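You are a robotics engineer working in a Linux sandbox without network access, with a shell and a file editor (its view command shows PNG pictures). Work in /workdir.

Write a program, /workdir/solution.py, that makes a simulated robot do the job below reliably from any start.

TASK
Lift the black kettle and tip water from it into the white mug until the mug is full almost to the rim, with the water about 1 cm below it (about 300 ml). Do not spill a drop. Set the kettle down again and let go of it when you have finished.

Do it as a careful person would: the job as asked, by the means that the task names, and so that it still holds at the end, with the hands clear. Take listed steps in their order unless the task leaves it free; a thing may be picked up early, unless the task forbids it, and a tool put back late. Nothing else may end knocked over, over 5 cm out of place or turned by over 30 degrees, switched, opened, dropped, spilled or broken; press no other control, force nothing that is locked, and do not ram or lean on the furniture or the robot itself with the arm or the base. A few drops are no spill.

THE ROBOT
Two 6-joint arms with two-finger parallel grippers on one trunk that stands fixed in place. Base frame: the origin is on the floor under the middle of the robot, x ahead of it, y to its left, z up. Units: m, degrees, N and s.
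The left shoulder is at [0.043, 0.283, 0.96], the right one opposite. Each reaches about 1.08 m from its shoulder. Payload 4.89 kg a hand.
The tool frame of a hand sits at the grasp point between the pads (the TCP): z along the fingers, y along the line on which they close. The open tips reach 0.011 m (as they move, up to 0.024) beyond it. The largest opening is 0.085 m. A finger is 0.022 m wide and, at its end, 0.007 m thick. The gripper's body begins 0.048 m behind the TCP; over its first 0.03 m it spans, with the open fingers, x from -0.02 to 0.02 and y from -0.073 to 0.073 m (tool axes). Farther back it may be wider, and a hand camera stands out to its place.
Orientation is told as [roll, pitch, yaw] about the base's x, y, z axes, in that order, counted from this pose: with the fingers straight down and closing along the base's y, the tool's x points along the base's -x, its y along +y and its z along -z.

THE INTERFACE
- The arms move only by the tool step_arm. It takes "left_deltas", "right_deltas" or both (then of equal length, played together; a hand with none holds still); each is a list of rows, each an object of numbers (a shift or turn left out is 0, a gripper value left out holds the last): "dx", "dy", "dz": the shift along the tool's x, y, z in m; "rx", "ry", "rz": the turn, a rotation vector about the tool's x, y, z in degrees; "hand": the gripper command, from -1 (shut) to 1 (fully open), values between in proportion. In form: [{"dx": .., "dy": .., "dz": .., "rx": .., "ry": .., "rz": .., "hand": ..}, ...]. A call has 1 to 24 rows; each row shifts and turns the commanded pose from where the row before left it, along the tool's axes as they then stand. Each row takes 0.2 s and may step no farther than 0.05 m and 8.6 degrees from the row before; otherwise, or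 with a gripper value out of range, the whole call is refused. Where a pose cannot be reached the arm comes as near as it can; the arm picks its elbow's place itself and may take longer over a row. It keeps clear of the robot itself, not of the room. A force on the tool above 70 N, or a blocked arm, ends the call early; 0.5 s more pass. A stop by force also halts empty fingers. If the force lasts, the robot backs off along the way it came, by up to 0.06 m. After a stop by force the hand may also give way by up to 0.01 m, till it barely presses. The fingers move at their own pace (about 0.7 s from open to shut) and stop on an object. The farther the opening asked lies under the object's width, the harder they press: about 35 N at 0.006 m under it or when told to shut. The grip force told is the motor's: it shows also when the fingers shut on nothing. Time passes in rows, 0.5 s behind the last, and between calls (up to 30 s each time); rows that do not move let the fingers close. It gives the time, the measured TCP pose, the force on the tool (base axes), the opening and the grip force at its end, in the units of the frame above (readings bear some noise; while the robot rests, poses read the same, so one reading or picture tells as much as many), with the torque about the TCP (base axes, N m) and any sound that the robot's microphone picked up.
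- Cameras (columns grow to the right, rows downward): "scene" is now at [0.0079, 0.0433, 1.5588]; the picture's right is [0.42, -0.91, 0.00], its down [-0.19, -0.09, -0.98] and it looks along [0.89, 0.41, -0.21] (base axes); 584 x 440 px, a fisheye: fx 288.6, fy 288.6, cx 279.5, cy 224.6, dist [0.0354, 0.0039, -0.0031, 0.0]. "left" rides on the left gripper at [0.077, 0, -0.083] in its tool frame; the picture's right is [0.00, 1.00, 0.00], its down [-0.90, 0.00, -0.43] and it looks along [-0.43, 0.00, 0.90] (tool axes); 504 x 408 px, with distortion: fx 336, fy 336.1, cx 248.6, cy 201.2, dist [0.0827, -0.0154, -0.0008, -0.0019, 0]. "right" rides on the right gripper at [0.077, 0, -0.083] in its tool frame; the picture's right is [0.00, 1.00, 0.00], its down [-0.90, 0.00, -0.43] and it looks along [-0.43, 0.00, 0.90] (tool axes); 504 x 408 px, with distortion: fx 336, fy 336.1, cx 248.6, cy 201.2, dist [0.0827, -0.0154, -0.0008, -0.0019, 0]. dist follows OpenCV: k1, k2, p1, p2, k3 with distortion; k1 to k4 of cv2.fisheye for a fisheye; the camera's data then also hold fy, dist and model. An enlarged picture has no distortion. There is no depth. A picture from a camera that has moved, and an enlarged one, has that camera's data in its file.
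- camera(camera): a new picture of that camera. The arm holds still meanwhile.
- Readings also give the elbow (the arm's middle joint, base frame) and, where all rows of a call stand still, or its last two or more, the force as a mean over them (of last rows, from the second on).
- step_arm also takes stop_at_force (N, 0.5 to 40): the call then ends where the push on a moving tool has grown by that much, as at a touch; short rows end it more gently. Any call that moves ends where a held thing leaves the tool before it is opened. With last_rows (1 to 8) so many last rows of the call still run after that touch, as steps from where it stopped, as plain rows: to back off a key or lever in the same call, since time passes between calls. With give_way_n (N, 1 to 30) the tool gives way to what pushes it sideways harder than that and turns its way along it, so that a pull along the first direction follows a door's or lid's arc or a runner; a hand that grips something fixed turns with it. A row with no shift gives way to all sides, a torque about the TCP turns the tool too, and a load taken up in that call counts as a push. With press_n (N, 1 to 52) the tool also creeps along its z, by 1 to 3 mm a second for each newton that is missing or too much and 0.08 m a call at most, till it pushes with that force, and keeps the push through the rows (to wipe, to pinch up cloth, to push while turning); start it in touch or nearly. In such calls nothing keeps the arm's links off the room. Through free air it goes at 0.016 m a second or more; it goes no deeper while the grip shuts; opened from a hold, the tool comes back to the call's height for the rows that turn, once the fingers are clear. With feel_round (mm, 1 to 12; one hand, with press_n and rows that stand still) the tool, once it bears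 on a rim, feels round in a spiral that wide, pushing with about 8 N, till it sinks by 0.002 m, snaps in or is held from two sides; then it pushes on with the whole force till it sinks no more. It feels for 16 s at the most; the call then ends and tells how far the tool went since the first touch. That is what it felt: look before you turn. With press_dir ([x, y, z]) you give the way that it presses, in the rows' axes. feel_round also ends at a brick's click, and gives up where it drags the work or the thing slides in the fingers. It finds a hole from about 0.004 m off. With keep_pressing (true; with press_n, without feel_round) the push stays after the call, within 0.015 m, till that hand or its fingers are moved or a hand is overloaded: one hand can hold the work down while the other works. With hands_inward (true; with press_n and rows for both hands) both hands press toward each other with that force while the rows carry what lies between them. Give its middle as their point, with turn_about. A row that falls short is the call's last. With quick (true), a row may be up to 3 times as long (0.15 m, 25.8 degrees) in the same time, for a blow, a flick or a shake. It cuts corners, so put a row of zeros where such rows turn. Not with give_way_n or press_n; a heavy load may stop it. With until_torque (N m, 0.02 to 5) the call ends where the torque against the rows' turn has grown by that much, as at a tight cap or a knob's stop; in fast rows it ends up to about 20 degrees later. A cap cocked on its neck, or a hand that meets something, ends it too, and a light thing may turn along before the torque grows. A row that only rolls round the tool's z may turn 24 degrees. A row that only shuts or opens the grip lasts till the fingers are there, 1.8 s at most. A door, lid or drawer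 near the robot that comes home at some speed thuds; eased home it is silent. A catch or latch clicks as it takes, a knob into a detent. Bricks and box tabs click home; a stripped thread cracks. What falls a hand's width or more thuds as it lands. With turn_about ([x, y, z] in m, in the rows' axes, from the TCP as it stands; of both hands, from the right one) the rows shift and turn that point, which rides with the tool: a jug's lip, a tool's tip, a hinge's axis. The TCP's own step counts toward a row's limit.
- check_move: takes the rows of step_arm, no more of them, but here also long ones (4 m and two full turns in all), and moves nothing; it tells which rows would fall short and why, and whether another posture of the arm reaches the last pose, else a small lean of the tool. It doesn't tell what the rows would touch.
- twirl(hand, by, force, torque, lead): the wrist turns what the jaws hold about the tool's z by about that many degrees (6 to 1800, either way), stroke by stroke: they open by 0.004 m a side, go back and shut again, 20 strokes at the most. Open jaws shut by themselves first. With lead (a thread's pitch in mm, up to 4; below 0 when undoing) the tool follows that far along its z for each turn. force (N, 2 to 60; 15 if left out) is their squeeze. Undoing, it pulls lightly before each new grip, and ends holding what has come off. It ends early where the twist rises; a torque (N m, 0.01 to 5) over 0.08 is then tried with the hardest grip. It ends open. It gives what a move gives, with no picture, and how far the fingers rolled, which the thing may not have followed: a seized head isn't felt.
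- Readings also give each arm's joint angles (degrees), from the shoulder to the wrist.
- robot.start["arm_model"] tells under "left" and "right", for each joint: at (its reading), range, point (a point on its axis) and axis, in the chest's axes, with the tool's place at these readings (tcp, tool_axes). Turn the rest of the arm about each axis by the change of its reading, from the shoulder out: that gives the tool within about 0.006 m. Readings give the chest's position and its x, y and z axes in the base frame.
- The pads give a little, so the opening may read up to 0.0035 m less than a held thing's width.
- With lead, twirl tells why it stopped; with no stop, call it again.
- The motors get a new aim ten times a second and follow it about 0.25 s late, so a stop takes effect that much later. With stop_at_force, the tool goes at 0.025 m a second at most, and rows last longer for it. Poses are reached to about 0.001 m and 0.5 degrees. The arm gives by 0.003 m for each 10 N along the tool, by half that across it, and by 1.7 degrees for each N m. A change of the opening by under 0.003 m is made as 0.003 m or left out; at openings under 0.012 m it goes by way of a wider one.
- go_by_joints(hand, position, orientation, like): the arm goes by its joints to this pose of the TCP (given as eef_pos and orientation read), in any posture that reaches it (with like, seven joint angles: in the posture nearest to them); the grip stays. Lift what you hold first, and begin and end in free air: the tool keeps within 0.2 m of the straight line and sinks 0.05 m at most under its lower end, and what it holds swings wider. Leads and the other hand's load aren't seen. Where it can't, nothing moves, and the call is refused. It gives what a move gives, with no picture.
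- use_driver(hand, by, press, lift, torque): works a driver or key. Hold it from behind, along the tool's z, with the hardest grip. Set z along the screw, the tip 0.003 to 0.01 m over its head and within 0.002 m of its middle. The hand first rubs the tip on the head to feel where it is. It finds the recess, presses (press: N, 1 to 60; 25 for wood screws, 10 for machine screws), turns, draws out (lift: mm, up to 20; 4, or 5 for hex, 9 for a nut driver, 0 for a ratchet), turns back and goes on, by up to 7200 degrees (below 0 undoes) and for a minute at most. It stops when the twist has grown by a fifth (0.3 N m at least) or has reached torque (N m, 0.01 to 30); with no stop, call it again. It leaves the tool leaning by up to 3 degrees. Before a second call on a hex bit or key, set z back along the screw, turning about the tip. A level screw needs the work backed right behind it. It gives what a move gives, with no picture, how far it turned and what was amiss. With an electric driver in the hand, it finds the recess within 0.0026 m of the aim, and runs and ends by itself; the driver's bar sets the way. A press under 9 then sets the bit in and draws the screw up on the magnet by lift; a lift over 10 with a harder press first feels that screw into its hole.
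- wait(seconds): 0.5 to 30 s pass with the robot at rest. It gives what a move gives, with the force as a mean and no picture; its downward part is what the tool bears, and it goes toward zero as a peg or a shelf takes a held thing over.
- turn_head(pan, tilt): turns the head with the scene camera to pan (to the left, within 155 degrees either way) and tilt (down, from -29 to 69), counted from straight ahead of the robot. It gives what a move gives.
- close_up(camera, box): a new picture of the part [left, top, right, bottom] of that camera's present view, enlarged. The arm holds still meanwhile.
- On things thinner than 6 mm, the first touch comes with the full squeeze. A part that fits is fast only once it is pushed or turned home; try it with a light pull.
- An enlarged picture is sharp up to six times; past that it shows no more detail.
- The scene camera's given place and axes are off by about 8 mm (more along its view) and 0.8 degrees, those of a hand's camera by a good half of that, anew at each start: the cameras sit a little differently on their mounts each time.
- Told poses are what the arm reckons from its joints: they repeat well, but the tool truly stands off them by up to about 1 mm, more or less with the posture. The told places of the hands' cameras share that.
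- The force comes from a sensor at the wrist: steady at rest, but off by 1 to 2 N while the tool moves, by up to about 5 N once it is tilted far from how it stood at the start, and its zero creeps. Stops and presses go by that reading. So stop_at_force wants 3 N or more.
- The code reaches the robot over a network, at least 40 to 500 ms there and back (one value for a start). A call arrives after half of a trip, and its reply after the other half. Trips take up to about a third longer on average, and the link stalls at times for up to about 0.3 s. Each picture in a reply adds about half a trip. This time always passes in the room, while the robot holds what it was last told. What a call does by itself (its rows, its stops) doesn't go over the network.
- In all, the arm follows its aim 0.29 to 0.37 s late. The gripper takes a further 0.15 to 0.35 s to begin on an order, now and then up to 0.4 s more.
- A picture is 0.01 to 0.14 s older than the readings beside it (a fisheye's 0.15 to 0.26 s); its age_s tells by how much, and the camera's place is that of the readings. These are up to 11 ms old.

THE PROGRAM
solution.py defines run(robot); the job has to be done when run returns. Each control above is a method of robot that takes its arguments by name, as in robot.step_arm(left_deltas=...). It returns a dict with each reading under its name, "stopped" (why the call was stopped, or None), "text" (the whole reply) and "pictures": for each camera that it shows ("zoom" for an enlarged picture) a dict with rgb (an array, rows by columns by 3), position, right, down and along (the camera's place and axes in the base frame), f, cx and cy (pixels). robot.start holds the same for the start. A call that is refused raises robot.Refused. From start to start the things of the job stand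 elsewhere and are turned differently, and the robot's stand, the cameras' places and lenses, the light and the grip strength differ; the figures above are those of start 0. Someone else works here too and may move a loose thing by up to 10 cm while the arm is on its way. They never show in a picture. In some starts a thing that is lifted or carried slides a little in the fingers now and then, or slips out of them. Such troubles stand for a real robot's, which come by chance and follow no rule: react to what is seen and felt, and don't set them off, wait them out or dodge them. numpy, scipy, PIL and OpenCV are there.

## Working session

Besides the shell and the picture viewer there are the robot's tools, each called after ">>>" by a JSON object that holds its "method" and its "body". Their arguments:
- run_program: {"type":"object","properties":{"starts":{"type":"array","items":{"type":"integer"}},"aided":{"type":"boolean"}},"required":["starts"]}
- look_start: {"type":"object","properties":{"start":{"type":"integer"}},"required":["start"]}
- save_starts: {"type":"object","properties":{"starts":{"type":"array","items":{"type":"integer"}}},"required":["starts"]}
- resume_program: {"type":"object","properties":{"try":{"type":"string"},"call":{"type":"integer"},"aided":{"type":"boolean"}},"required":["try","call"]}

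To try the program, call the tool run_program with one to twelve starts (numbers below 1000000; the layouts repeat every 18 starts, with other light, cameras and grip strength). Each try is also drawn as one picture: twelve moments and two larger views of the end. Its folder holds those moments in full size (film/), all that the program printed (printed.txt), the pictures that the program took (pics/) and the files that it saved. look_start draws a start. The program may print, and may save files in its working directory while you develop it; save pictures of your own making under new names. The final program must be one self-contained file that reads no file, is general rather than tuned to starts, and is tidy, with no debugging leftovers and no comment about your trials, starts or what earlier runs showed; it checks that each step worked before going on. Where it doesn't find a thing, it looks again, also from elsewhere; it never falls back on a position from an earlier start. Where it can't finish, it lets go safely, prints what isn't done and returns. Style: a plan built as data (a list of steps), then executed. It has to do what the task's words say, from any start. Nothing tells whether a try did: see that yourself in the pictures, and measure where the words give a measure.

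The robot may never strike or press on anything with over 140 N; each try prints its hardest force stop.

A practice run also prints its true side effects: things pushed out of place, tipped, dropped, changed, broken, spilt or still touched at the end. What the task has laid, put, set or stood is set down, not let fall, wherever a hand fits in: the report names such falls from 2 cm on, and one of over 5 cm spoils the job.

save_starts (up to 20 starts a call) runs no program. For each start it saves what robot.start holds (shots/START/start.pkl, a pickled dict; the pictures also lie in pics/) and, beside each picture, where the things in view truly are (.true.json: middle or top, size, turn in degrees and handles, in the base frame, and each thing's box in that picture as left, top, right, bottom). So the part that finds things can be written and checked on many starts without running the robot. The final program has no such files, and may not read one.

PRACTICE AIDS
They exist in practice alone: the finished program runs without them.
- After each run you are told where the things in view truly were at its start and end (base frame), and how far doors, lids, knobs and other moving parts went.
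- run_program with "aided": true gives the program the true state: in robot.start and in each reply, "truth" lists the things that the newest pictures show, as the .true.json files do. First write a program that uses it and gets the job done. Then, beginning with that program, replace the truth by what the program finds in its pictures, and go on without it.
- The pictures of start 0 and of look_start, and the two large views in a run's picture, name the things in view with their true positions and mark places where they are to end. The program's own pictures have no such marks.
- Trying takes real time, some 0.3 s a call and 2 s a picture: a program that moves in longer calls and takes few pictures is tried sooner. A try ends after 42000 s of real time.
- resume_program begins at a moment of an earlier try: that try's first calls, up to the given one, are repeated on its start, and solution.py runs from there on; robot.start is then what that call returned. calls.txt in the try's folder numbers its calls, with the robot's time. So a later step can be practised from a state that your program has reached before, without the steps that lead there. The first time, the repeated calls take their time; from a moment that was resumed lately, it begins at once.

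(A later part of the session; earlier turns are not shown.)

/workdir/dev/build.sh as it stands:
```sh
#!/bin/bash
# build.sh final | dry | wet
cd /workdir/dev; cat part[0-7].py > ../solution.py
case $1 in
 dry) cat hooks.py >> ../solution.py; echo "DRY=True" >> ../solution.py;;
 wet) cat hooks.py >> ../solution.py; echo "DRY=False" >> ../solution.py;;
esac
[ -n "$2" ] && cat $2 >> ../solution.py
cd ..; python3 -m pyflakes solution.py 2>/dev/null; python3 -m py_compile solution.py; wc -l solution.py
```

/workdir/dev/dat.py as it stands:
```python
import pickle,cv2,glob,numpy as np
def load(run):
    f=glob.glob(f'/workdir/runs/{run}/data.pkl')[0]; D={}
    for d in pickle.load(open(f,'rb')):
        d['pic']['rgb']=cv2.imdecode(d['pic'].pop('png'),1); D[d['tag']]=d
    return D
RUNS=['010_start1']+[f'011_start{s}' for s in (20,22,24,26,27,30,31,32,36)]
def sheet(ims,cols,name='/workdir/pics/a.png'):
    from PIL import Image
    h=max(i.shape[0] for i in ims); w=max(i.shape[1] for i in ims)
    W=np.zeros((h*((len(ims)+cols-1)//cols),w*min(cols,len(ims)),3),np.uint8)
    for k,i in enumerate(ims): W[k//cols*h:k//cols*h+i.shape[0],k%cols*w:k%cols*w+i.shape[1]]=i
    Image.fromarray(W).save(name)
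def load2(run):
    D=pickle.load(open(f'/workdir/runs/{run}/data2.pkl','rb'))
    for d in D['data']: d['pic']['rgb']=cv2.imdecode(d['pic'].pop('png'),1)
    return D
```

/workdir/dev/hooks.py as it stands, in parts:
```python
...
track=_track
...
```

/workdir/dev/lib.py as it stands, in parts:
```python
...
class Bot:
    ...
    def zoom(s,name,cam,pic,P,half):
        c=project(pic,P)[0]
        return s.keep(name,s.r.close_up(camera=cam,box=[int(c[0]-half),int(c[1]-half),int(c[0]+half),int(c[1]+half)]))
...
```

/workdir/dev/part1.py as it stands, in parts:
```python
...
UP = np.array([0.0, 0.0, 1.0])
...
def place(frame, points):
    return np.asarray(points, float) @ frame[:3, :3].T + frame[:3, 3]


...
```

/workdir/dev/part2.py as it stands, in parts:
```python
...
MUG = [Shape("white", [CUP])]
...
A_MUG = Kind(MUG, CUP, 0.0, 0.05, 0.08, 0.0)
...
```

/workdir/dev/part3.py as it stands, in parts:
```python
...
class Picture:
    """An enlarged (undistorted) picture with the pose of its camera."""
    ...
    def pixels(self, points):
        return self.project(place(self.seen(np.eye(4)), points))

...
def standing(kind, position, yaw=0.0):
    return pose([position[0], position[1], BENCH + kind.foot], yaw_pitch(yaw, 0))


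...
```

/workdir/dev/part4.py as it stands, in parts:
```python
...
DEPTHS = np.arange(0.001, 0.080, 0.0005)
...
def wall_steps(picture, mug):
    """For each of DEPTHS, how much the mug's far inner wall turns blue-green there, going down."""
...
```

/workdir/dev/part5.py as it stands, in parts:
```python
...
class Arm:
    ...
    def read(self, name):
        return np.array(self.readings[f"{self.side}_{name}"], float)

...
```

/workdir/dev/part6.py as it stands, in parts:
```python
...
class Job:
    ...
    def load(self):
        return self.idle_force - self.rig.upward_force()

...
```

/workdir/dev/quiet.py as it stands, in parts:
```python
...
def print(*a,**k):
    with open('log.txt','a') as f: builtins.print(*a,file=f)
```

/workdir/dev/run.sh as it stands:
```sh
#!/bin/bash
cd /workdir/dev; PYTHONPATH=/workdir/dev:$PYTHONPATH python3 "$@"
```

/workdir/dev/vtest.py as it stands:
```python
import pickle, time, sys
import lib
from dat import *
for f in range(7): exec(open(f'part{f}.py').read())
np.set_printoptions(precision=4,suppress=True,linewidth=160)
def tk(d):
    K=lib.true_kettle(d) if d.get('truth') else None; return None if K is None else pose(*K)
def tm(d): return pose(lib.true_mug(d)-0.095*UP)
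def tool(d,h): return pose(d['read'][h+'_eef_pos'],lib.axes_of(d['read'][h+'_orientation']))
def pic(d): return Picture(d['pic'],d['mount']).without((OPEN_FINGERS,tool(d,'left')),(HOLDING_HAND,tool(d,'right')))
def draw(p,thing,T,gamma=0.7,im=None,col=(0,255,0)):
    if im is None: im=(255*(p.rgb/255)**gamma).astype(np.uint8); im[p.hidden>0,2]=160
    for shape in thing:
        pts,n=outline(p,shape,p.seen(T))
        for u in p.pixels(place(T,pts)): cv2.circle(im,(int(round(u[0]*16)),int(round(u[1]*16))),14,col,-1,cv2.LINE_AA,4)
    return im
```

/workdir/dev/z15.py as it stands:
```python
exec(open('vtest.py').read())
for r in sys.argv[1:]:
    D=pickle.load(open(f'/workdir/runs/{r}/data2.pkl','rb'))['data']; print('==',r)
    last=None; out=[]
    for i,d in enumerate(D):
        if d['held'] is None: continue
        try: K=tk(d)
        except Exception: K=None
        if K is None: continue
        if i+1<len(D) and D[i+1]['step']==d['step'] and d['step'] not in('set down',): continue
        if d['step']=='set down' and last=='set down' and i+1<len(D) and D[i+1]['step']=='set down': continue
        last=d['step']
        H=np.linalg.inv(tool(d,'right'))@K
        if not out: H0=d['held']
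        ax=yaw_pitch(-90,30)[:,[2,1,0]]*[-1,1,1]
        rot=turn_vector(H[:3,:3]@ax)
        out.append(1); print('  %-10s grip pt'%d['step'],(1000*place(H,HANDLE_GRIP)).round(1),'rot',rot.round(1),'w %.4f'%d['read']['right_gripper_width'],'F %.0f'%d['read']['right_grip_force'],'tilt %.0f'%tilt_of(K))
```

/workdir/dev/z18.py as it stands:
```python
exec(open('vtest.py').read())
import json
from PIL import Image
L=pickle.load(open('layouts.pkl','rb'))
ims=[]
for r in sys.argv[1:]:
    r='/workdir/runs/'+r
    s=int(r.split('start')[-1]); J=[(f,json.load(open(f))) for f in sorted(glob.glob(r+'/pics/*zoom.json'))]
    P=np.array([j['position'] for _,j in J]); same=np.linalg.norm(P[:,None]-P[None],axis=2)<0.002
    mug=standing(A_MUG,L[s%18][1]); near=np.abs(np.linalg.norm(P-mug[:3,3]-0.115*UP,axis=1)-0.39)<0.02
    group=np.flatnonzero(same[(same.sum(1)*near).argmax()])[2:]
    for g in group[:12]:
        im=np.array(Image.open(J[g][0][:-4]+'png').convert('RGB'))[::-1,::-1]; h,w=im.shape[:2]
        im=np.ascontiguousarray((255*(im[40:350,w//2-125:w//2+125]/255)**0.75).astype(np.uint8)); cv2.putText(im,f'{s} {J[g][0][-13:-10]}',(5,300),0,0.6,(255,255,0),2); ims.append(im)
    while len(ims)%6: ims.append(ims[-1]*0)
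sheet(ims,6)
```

>>> {"method": "run_program", "body": {"starts": [242,249], "aided": true}}

```text
start 242: the program ran to its end; ended at 172 s after 101 calls; force stops 0; side effects: none; picture: runs/026_start242/film.png
truly, at the start (base frame, m): kettle middle [0.98, 0.027, 0.994], turned -90.0 degrees; mug middle [0.651, 0.0, 0.927], turned -32.0 degrees; microwave power dial middle [0.57, 0.347, 1.074], turned to 180.0 degrees (shut 0.0, open 180.0); microwave timer dial middle [0.57, 0.347, 0.977], turned to -0.0 degrees (shut 0.0, open 300.0); microwave door middle [0.598, 0.576, 1.021], turned to 0.0 degrees (shut 0.0, open 100.0)
truly, at the end (base frame, m): kettle middle [0.98, 0.027, 0.994], turned -84.0 degrees; mug middle [0.651, 0.0, 0.927], turned -32.0 degrees; microwave power dial middle [0.57, 0.347, 1.074], turned to 180.0 degrees (shut 0.0, open 180.0); microwave timer dial middle [0.57, 0.347, 0.977], turned to -0.0 degrees (shut 0.0, open 300.0); microwave door middle [0.598, 0.576, 1.021], turned to 0.0 degrees (shut 0.0, open 100.0)
truly, parts that move: microwave power dial turns from 0 (shut) to 180 (open) degrees: 180 at the start, 180 to 180 on the way, 180 at the end; microwave timer dial turns from 0 (shut) to 300 (open) degrees: -0 at the start, -0 to -0 on the way, -0 at the end; microwave door turns from 0 (shut) to 100 (open) degrees: 0 at the start, 0 to 0 on the way, 0 at the end; kettle switch turns from 0 (shut) to 14 (open) degrees: 0 at the start, 0 to 0 on the way, 0 at the end; kettle lid turns from 0 (shut) to 82 (open) degrees: -0 at the start, -0 to -0 on the way, -0 at the end; microwave turntable turns from 0 (shut) to 90 (open) degrees: 0 at the start, 0 to 0 on the way, 0 at the end
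Done: the water stands 12 mm under the rim.

start 249: the program ran to its end; ended at 173 s after 97 calls; force stops 0; side effects: none; picture: runs/026_start249/film.png
truly, at the start (base frame, m): kettle middle [0.98, -0.023, 0.994], turned -90.0 degrees; mug middle [0.685, 0.003, 0.927], turned -24.0 degrees; microwave power dial middle [0.57, 0.296, 1.074], turned to 180.0 degrees (shut 0.0, open 180.0); microwave timer dial middle [0.57, 0.296, 0.977], turned to -0.0 degrees (shut 0.0, open 300.0); microwave door middle [0.598, 0.526, 1.021], turned to 0.0 degrees (shut 0.0, open 100.0)
truly, at the end (base frame, m): kettle middle [0.984, -0.025, 0.994], turned -83.0 degrees; mug middle [0.685, 0.003, 0.927], turned -24.0 degrees; microwave power dial middle [0.57, 0.296, 1.074], turned to 180.0 degrees (shut 0.0, open 180.0); microwave door middle [0.598, 0.526, 1.021], turned to 0.0 degrees (shut 0.0, open 100.0); microwave timer dial middle [0.57, 0.296, 0.977], turned to -0.0 degrees (shut 0.0, open 300.0)
truly, parts that move: microwave power dial turns from 0 (shut) to 180 (open) degrees: 180 at the start, 180 to 180 on the way, 180 at the end; microwave timer dial turns from 0 (shut) to 300 (open) degrees: -0 at the start, -0 to -0 on the way, -0 at the end; microwave door turns from 0 (shut) to 100 (open) degrees: 0 at the start, 0 to 0 on the way, 0 at the end; kettle lid turns from 0 (shut) to 82 (open) degrees: -0 at the start, -0 to -0 on the way, -0 at the end; kettle switch turns from 0 (shut) to 14 (open) degrees: 0 at the start, 0 to 0 on the way, 0 at the end
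Done: the water stands 10 mm under the rim.
```

```bash
cd /workdir/dev; for s in 242 249; do echo == $s; grep -E "STEP (aim|pour|take back)|tip|see|lip swing|load|yaw |watch foot" ../runs/026_start$s/log.txt | cut -c1-215 | sed -e 's/ cpu.*//' | head -34; done; ./run.sh z15.py 026_start242 026_start249; ./run.sh z18.py 026_start242 026_start249
```

```text
== 242
   load 13.78
   watch foot [0.9775 0.0547 0.9382] y100.0 t-0.1 r1.5 lip [0.969  0.1321 1.1343] | true foot [0.9761 0.055  0.9384] y100.0 t-0.2 r1.7 lip [0.9684 0.1321 1.1346] w 0.0273 31.8 dip 29.6 [ 44.5 101.7]
   watch foot [0.9747 0.0578 1.0157] y94.3 t-0.4 r1.2 lip [0.9731 0.1346 1.2121] | true foot [0.974  0.0574 1.0155] y94.2 t-0.1 r1.1 lip [0.9721 0.135  1.2117] w 0.0273 31.2 dip 28.0 [ 38.8 109.5]
   yaw 170 200 mug [0.636  0.0103]
   watch foot [ 0.8312 -0.0319  1.0814] y172.6 t50.0 r0.6 lip [ 0.6328 -0.004   1.1476] | true foot [ 0.831  -0.0319  1.081 ] y172.5 t50.4 r0.4 lip [ 0.6322 -0.0042  1.1459] w 0.0244 31.6 dip 8.6 [79.2 42.8]
STEP aim 76.7
   watch foot [ 0.8466 -0.0335  0.9809] y168.6 t55.7 r-1.0 lip [0.6441 0.0038 1.027 ] | true foot [ 0.8464 -0.0339  0.9801] y169.2 t55.2 r-0.7 lip [0.6442 0.0024 1.0278] w 0.0244 31.6 dip 5.6 [87.  45.8]
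   watch foot [ 0.8495 -0.0339  0.9778] y171.5 t54.7 r0.8 lip [ 0.6471 -0.0009  1.0275] | true foot [ 0.847  -0.0344  0.9799] y169.1 t55.1 r-0.8 lip [0.6448 0.0018 1.0278] w 0.0244 32.0 dip 5.6 [86.9 45.8]
STEP pour 86.1
   lip swing [ 0.1  0.  -0.1] believed [-10.9   6.3  52. ] true [-8.2  4.4 52. ]
   tip 89.00..91.10 [55.0, 56.3, 57.7, 59.0, 60.4, 61.7, 63.1, 64.4, 65.8] F [ -0.3   2.2 -14. ] 31.7
   lip swing [-0.1  0.  -0.4] believed [-9.8  5.2 21. ] true [-6.7  3.9 21.3]
   see t 91.21 None onset 70.80 (guess 70.80) true foot [ 0.8486 -0.0359  0.9882] y164.9 t65.6 r-4.2 lip [0.6419 0.0048 0.9978]
   tip 92.00..94.50 [65.8, 66.8, 67.8, 68.8, 69.8, 70.8, 71.8, 72.8, 73.8, 74.8, 75.8] F [ -0.1   2.7 -13.8] 31.7
   lip swing [-2.1  0.  -1.4] believed [-10.1   5.4   9.6] true [-6.   5.4 10. ]
   see t 94.73 None onset 70.80 (guess 70.80) true foot [ 0.8462 -0.0374  1.0131] y162.0 t75.4 r-7.2 lip [0.6409 0.0034 0.9864]
   tip 95.20..96.70 [75.8, 76.4, 77.0, 77.6, 78.2, 78.8] F [  0.    2.7 -13.2] 31.6
   lip swing [-1.5  0.  -1.3] believed [-9.9  6.3 10. ] true [-5.4  5.9  9.5]
   see t 96.89 0.060000000000000005 onset 70.56 (guess 70.80) true foot [ 0.8437 -0.0381  1.0239] y159.7 t78.5 r-9.4 lip [0.6403 0.003  0.986 ]
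   tip 97.60..99.10 [78.8, 79.4, 80.0, 80.6, 81.2, 81.8] F [ -0.3   2.8 -12.6] 32.2
   lip swing [-0.3 -0.  -1.9] believed [-10.2   3.8   9.8] true [-5.3  2.4  9.5]
   see t 99.33 0.037000000000000005 onset 70.28 (guess 70.80) true foot [ 0.8412 -0.0391  1.0338] y150.6 t81.0 r-17.4 lip [0.6408 0.0065 0.986 ]
   tip 99.80..101.30 [81.8, 82.4, 83.0, 83.6, 83.9, 83.9] F [  0.1   2.9 -12.2] 32.3
   lip swing [ 3.6 -0.1 -6.6] believed [-11.1 -11.4  11.1] true [ -5.9 -11.7  10.9]
   see t 101.50 0.023 onset 70.60 (guess 70.80) true foot [ 0.8382 -0.0424  1.04  ] y122.9 t80.5 r-41.3 lip [0.6438 0.0203 0.9873]
   tip 102.10..106.00 [83.9, 84.2, 84.2, 84.2, 84.2, 84.2, 84.2, 84.2, 84.2, 84.2, 82.2, 80.2, 78.2, 76.2, 74.2, 72.2, 70.2, 68.2] F [ -0.6   2.7 -11.2] 31.5
   lip swing [ 4.8 -0.2 -6. ] believed [-10.7   7.7  14.6] true [-7.6  6.  14.7]
   see t 107.70 0.012 onset 70.88 (guess 70.80) true foot [ 0.8432 -0.0622  0.9909] y150.2 t67.7 r-12.9 lip [0.6424 0.0026 0.9912]
STEP take back 107.7
   tip 108.50..110.40 [68.2, 66.3, 64.4, 62.5, 60.6, 58.8, 56.9, 55.0] F [  0.    2.6 -11.3] 31.9
   watch foot [0.9854 0.0659 1.0225] y88.7 t-2.3 r2.6 lip [0.996  0.1357 1.2212] | true foot [0.9837 0.0653 1.0222] y88.8 t-2.2 r2.7 lip [0.9945 0.1355 1.2208] w 0.0241 31.6 dip 27.2 [ 38.3 110.8]
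   watch foot [0.9731 0.0589 0.9561] y94.1 t0.0 r1.5 lip [0.9726 0.1371 1.1521] | true foot [0.9717 0.0594 0.9564] y94.3 t-0.2 r1.6 lip [0.9716 0.137  1.1525] w 0.0241 31.8 dip 25.1 [ 48.9 107.2]
   watch foot [0.974  0.0592 0.9159] y93.7 t-0.0 r2.1 lip [0.9761 0.1374 1.1118] | true foot [0.9727 0.0593 0.9163] y93.4 t-0.1 r2.2 lip [0.9754 0.1371 1.1124] w 0.0241 31.9 dip 25.5 [ 50.8 107.6]
   watch foot [0.9739 0.0594 0.9157] y93.7 t-0.1 r2.1 lip [0.9761 0.1375 1.1117] | true foot [0.9727 0.0591 0.9161] y93.4 t-0.1 r2.2 lip [0.9755 0.1372 1.1121] w 0.0241 32.5 dip 25.5 [ 50.8 107.6]
== 249
   load 13.53
   watch foot [ 0.9725 -0.0152  0.9274] y100.7 t6.3 r2.7 lip [0.9633 0.0837 1.1135] | true foot [ 0.9734 -0.0142  0.9276] y100.7 t6.1 r3.0 lip [0.965  0.0843 1.114 ] w 0.0317 21.3 dip 30.0 [51.8 98.2]
   watch foot [0.9687 0.0013 1.0143] y94.8 t1.3 r2.4 lip [0.97   0.0842 1.2083] | true foot [0.9702 0.0013 1.0146] y94.8 t1.5 r2.4 lip [0.9716 0.085  1.2082] w 0.0328 21.9 dip 28.2 [ 48.3 102.8]
   yaw 130 150 mug [0.6672 0.0102]
   watch foot [ 0.774  -0.1267  1.0788] y130.5 t42.6 r-0.2 lip [0.6501 0.0174 1.1703] | true foot [ 0.7757 -0.1253  1.0786] y130.4 t42.4 r-0.1 lip [0.6525 0.019  1.1708] w 0.0231 21.8 dip 10.6 [95.5 85.3]
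STEP aim 78.0
   watch foot [ 0.8009 -0.1589  0.9808] y129.3 t54.5 r-0.5 lip [ 0.6699 -0.0013  1.031 ] | true foot [ 0.8028 -0.1577  0.9796] y129.4 t54.5 r-0.5 lip [ 0.6715 -0.0005  1.03  ] w 0.0229 22.0 dip 5.4 [102.8  88.3]
   watch foot [ 0.8014 -0.1588  0.9802] y130.0 t54.4 r0.0 lip [ 0.6699 -0.0017  1.0308] | true foot [ 0.804  -0.1578  0.9798] y129.0 t54.5 r-1.0 lip [ 0.6725 -0.0006  1.0299] w 0.0229 21.4 dip 5.2 [102.7  88.3]
STEP pour 88.2
   lip swing [ 0.  0. -0.] believed [-11.9   5.5  51.9] true [-12.3   4.   51.7]
   tip 91.20..93.30 [55.0, 56.4, 57.8, 59.2, 60.6, 62.0, 63.4, 64.8, 66.2] F [  2.9  -1.3 -11.6] 22.0
   lip swing [-0.3  0.  -0.5] believed [-11.3   4.7  19.9] true [-11.6   3.1  19.5]
   see t 93.46 None onset 71.16 (guess 71.16) true foot [ 0.8073 -0.1636  0.9864] y128.3 t65.7 r-1.4 lip [ 0.6729 -0.0013  0.9958]
   tip 94.20..96.70 [66.2, 67.2, 68.2, 69.2, 70.2, 71.2, 72.2, 73.2, 74.2, 75.2, 76.2] F [  3.4  -2.  -11.4] 22.5
   lip swing [ 0.6 -0.  -4.3] believed [-10.7  -8.6  10.9] true [-8.9 -9.1 11.9]
   see t 96.97 None onset 71.16 (guess 71.16) true foot [ 0.8041 -0.1608  1.0109] y115.8 t74.2 r-11.1 lip [0.6806 0.0087 0.9881]
   tip 97.50..99.00 [76.2, 76.8, 77.4, 78.0, 78.6, 79.2] F [  3.1  -2.4 -11.4] 21.4
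   lip swing [ 2.1 -0.1 -3.8] believed [-11.5   6.2   9.6] true [-9.4  4.7 10.9]
   see t 99.26 0.064 onset 71.80 (guess 71.16) true foot [ 0.7917 -0.1695  1.0222] y110.6 t77.4 r-16.1 lip [ 0.6703 -0.0006  0.9871]
   tip 99.80..101.30 [79.2, 79.8, 80.4, 81.0, 81.6, 82.2] F [ 2.8 -2.5 -9.7] 21.9
   lip swing [ 2.5 -0.1 -4.4] believed [-11.9   3.4  10.1] true [-9.2  2.3 11.3]
   see t 101.55 0.045 onset 71.88 (guess 71.16) true foot [ 0.7915 -0.1668  1.0324] y104.2 t79.9 r-22.4 lip [0.672  0.0011 0.9875]
   tip 102.20..103.70 [82.2, 82.8, 83.4, 84.0, 84.6, 85.2] F [ 3.2 -2.2 -9.6] 21.8
   lip swing [ 3.3 -0.1 -4.7] believed [-11.9   4.8  10.7] true [-8.3  2.9 12.2]
   see t 103.94 0.0245 onset 71.76 (guess 71.16) true foot [ 0.7868 -0.1662  1.043 ] y92.5 t82.0 r-33.6 lip [0.6709 0.0014 0.9884]
   tip 104.50..105.20 [85.2, 85.3] F [ 3.4 -2.3 -8.8] 22.0
   lip swing [ 3.4 -0.1 -4.7] believed [-11.9   4.4  10. ] true [-8.8  2.3 11.2]
   see t 105.43 0.015 onset 71.76 (guess 71.16) true foot [ 0.7871 -0.166   1.0439] y89.0 t82.4 r-37.1 lip [0.6718 0.0014 0.9874]
   tip 106.10..108.60 [85.3, 85.3, 85.3, 83.3, 81.3, 79.3, 77.3, 75.3, 73.3, 71.3, 69.3] F [ 2.7 -1.7 -8.5] 21.7
   lip swing [ 2.7 -0.1 -5.2] believed [-12.7   4.9  13.9] true [-10.2   3.8  15.6]
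   see t 110.40 0.010000000000000002 onset 71.72 (guess 71.16) true foot [ 0.7916 -0.174   0.9913] y116.4 t67.9 r-8.9 lip [ 0.6715 -0.0006  0.9918]
STEP take back 110.4
   tip 111.20..113.30 [69.3, 67.6, 65.8, 64.0, 62.2, 60.4, 58.6, 56.8, 55.0] F [ 2.9 -1.5 -8.6] 21.7
   watch foot [0.9826 0.0148 1.0236] y88.5 t-2.3 r3.3 lip [0.9959 0.0845 1.2223] | true foot [0.9836 0.015  1.0237] y88.5 t-2.1 r3.5 lip [0.9972 0.0853 1.2221] w 0.0279 21.5 dip 25.7 [ 48.7 104.8]
== 026_start242
  lift       grip pt [-7.9 -1.5  7.4] rot [-7.1  3.1 -3. ] w 0.0273 F 31 tilt 1
  choose     grip pt [-8.1 -1.4  8.1] rot [-7.5  3.4 -3.1] w 0.0273 F 32 tilt 1
  bring      grip pt [-9.4 -1.   8.9] rot [-11.2   2.1   0.4] w 0.0244 F 32 tilt 50
  aim        grip pt [-9.5 -0.9  8.5] rot [-11.    2.1   0.4] w 0.0244 F 32 tilt 55
  pour       grip pt [-10.4  -0.8   9. ] rot [-6.3  7.6  2.7] w 0.0241 F 32 tilt 68
  take back  grip pt [-10.7  -1.    9.2] rot [-4.3  5.6  1. ] w 0.0241 F 32 tilt 4
  set down   grip pt [-10.9  -0.4   9.2] rot [-4.5  5.7  0.9] w 0.0241 F 31 tilt 4
  set down   grip pt [-11.1  -0.9   8.7] rot [-4.3  5.8  0.8] w 0.0241 F 32 tilt 1
== 026_start249
  lift       grip pt [-10.2   0.1   6.4] rot [ -3.7   4.5 -12.5] w 0.0328 F 22 tilt 3
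  choose     grip pt [-9.9 -0.1  6.5] rot [ -3.7   4.6 -12.5] w 0.0328 F 21 tilt 3
  bring      grip pt [-11.9  -0.8   8.2] rot [-9.9  5.5 -1.5] w 0.0231 F 22 tilt 42
  aim        grip pt [-11.9  -0.8   7.8] rot [-9.9  5.3 -1.4] w 0.0229 F 21 tilt 55
  pour       grip pt [-12.1  -0.7   8.9] rot [-6.7  9.4  1.5] w 0.0231 F 22 tilt 68
  take back  grip pt [-14.1   2.1   7.3] rot [-1.   7.9 -8.3] w 0.0279 F 22 tilt 4
  set down   grip pt [-14.1   2.    7.3] rot [-1.   7.9 -8.3] w 0.0279 F 22 tilt 4
  set down   grip pt [-14.1   2.4   7.1] rot [-0.7  7.4 -8.1] w 0.0275 F 22 tilt 2
```

View /workdir/pics/a.png

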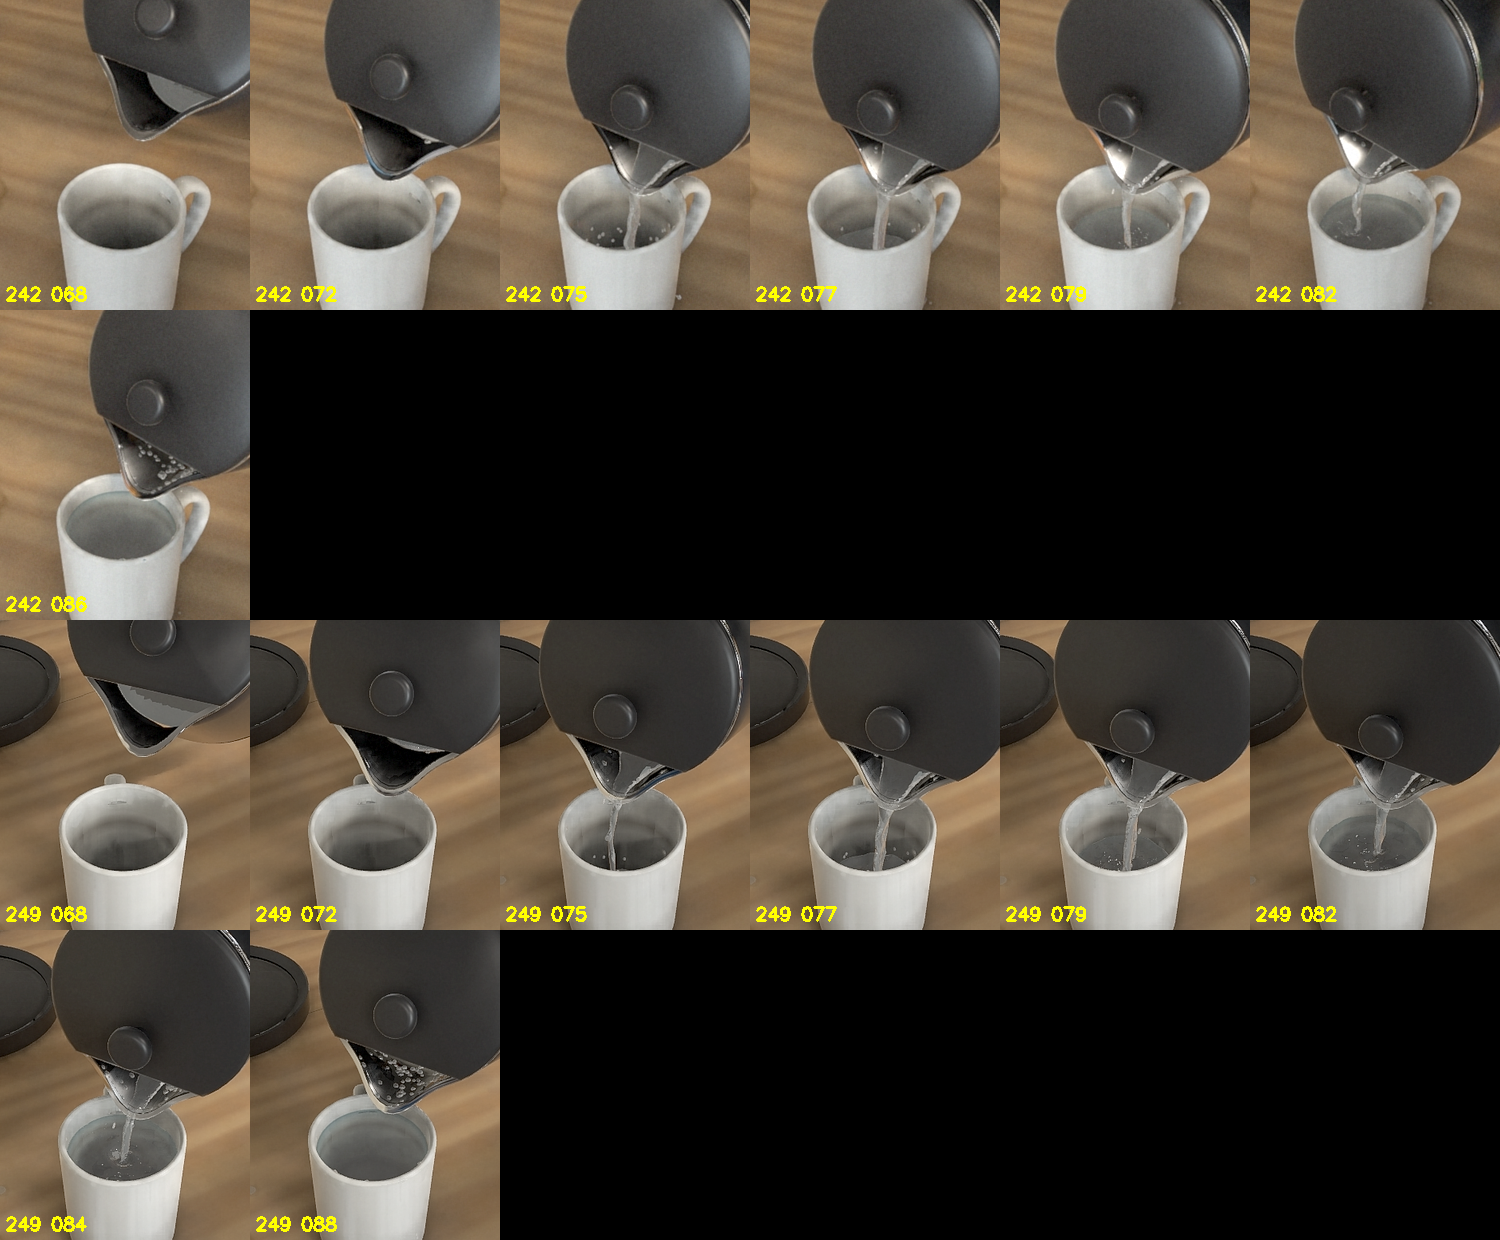

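```bash
cd /workdir/dev; cat > z19.py <<'E'
exec(open('vtest.py').read())
import json
from PIL import Image
L=pickle.load(open('layouts.pkl','rb'))
for r in sys.argv[1:]:
  for r in sorted(glob.glob('/workdir/runs/'+r)):
    s=int(r.split('start')[-1]); J=[(f,json.load(open(f))) for f in sorted(glob.glob(r+'/pics/*zoom.json'))]
    P=np.array([j['position'] for _,j in J]); same=np.linalg.norm(P[:,None]-P[None],axis=2)<0.002
    mug=standing(A_MUG,L[s%18][1]); near=np.abs(np.linalg.norm(P-mug[:3,3]-0.115*UP,axis=1)-0.39)<0.02
    group=np.flatnonzero(same[(same.sum(1)*near).argmax()])[2:]; dry=None; out=[]
    for g in group:
        f,j=J[g]; j['rgb']=np.array(Image.open(f[:-4]+'png').convert('RGB')); p=Picture(j)
        if dry is None: mug,sup=track([p],MUG,mug,[0.008,0.008,0.004,0.3,0.3,0]); dry=wall_steps(p,mug); continue
        dark=cv2.dilate(cv2.morphologyEx((p.rgb.max(2)<45).astype(np.uint8),cv2.MORPH_CLOSE,np.ones((35,35))),np.ones((13,13)))
        c=p.pixels(place(mug,[[0,0,0.095]]))[0]; dark[:int(c[1])+8]=0; p.hidden=dark
        st=wall_steps(p,mug)-dry.clip(0); k=st.argmax(); rest=np.where(np.abs(DEPTHS-DEPTHS[k])>0.006,st,-1)
        out.append('%s %.0f(%.0f)/%.0f(%.0f)'%(f[-13:-10],1000*DEPTHS[k],1000*st[k],1000*DEPTHS[rest.argmax()],1000*rest.max()))
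    print(s,' | '.join(out))
E
./run.sh z19.py '025_*' '026_*'
```

```text
240 071 46(4)/39(3) | 074 40(8)/72(7) | 076 62(11)/39(8) | 078 45(22)/38(5) | 081 24(29)/59(4) | 085 10(38)/30(7)
241 072 42(4)/69(3) | 074 64(3)/45(1) | 077 60(13)/2(3) | 079 40(37)/68(7) | 081 23(27)/54(2) | 086 12(43)/2(5)
242 072 74(8)/59(4) | 075 58(4)/40(4) | 077 66(19)/44(5) | 080 46(36)/36(1) | 082 28(33)/73(8) | 084 20(34)/32(3) | 088 13(43)/30(7) | 090 14(37)/30(7) | 093 14(33)/30(6) | 097 9(41)/27(5)
243 071 5(4)/62(2) | 074 2(5)/70(4) | 076 62(20)/68(4) | 078 42(20)/64(4) | 081 23(32)/64(4) | 083 14(39)/76(3) | 087 10(43)/46(1)
244 070 40(3)/68(3) | 073 63(5)/74(2) | 075 68(12)/2(4) | 077 49(21)/2(1) | 080 27(31)/74(6) | 082 13(33)/68(4) | 086 10(40)/31(3)
245 072 46(4)/34(2) | 075 10(8)/39(4) | 077 66(14)/8(5) | 079 47(22)/1(4) | 082 27(28)/54(3) | 084 12(39)/62(7) | 088 10(48)/30(5)
246 071 72(7)/48(2) | 073 70(7)/52(2) | 076 67(17)/61(4) | 078 49(34)/42(-0) | 080 28(27)/52(2) | 083 14(29)/32(2) | 086 11(39)/30(4)
247 070 70(4)/58(4) | 073 14(5)/58(5) | 075 68(10)/59(5) | 077 45(26)/2(11) | 080 19(38)/32(4) | 084 10(40)/29(6)
248 072 48(3)/74(1) | 075 62(5)/70(4) | 077 64(24)/41(2) | 079 48(37)/70(5) | 082 27(34)/70(5) | 084 14(43)/68(2) | 088 10(47)/28(5)
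249 072 40(1)/61(1) | 075 7(4)/61(3) | 078 73(14)/62(6) | 080 58(14)/6(3) | 084 53(35)/45(2) | 086 53(32)/2(2) | 089 32(40)/61(1) | 091 12(42)/72(4) | 095 9(48)/27(6)
250 073 4(2)/64(1) | 075 2(3)/48(2) | 078 62(17)/48(4) | 080 40(27)/2(7) | 082 19(40)/74(6) | 086 10(40)/28(3)
251 070 3(8)/45(5) | 073 46(4)/40(4) | 075 68(14)/48(3) | 077 46(30)/38(2) | 080 27(32)/69(10) | 082 13(38)/72(10) | 086 10(48)/28(4)
242 072 74(5)/60(3) | 075 44(3)/58(3) | 077 60(15)/44(5) | 079 37(34)/76(3) | 082 23(31)/74(2) | 086 12(42)/32(6)
249 072 62(1)/38(1) | 075 38(3)/58(2) | 077 64(19)/55(2) | 079 45(24)/76(4) | 082 24(29)/77(5) | 084 15(40)/70(8) | 088 10(48)/28(8)
```

```bash
cd /workdir/dev
./build.sh final; md5sum ../solution.py final_v1.py
```

```text
1225 solution.py
219f162a4e6396d13514521be4725781  ../solution.py
219f162a4e6396d13514521be4725781  final_v1.py
```

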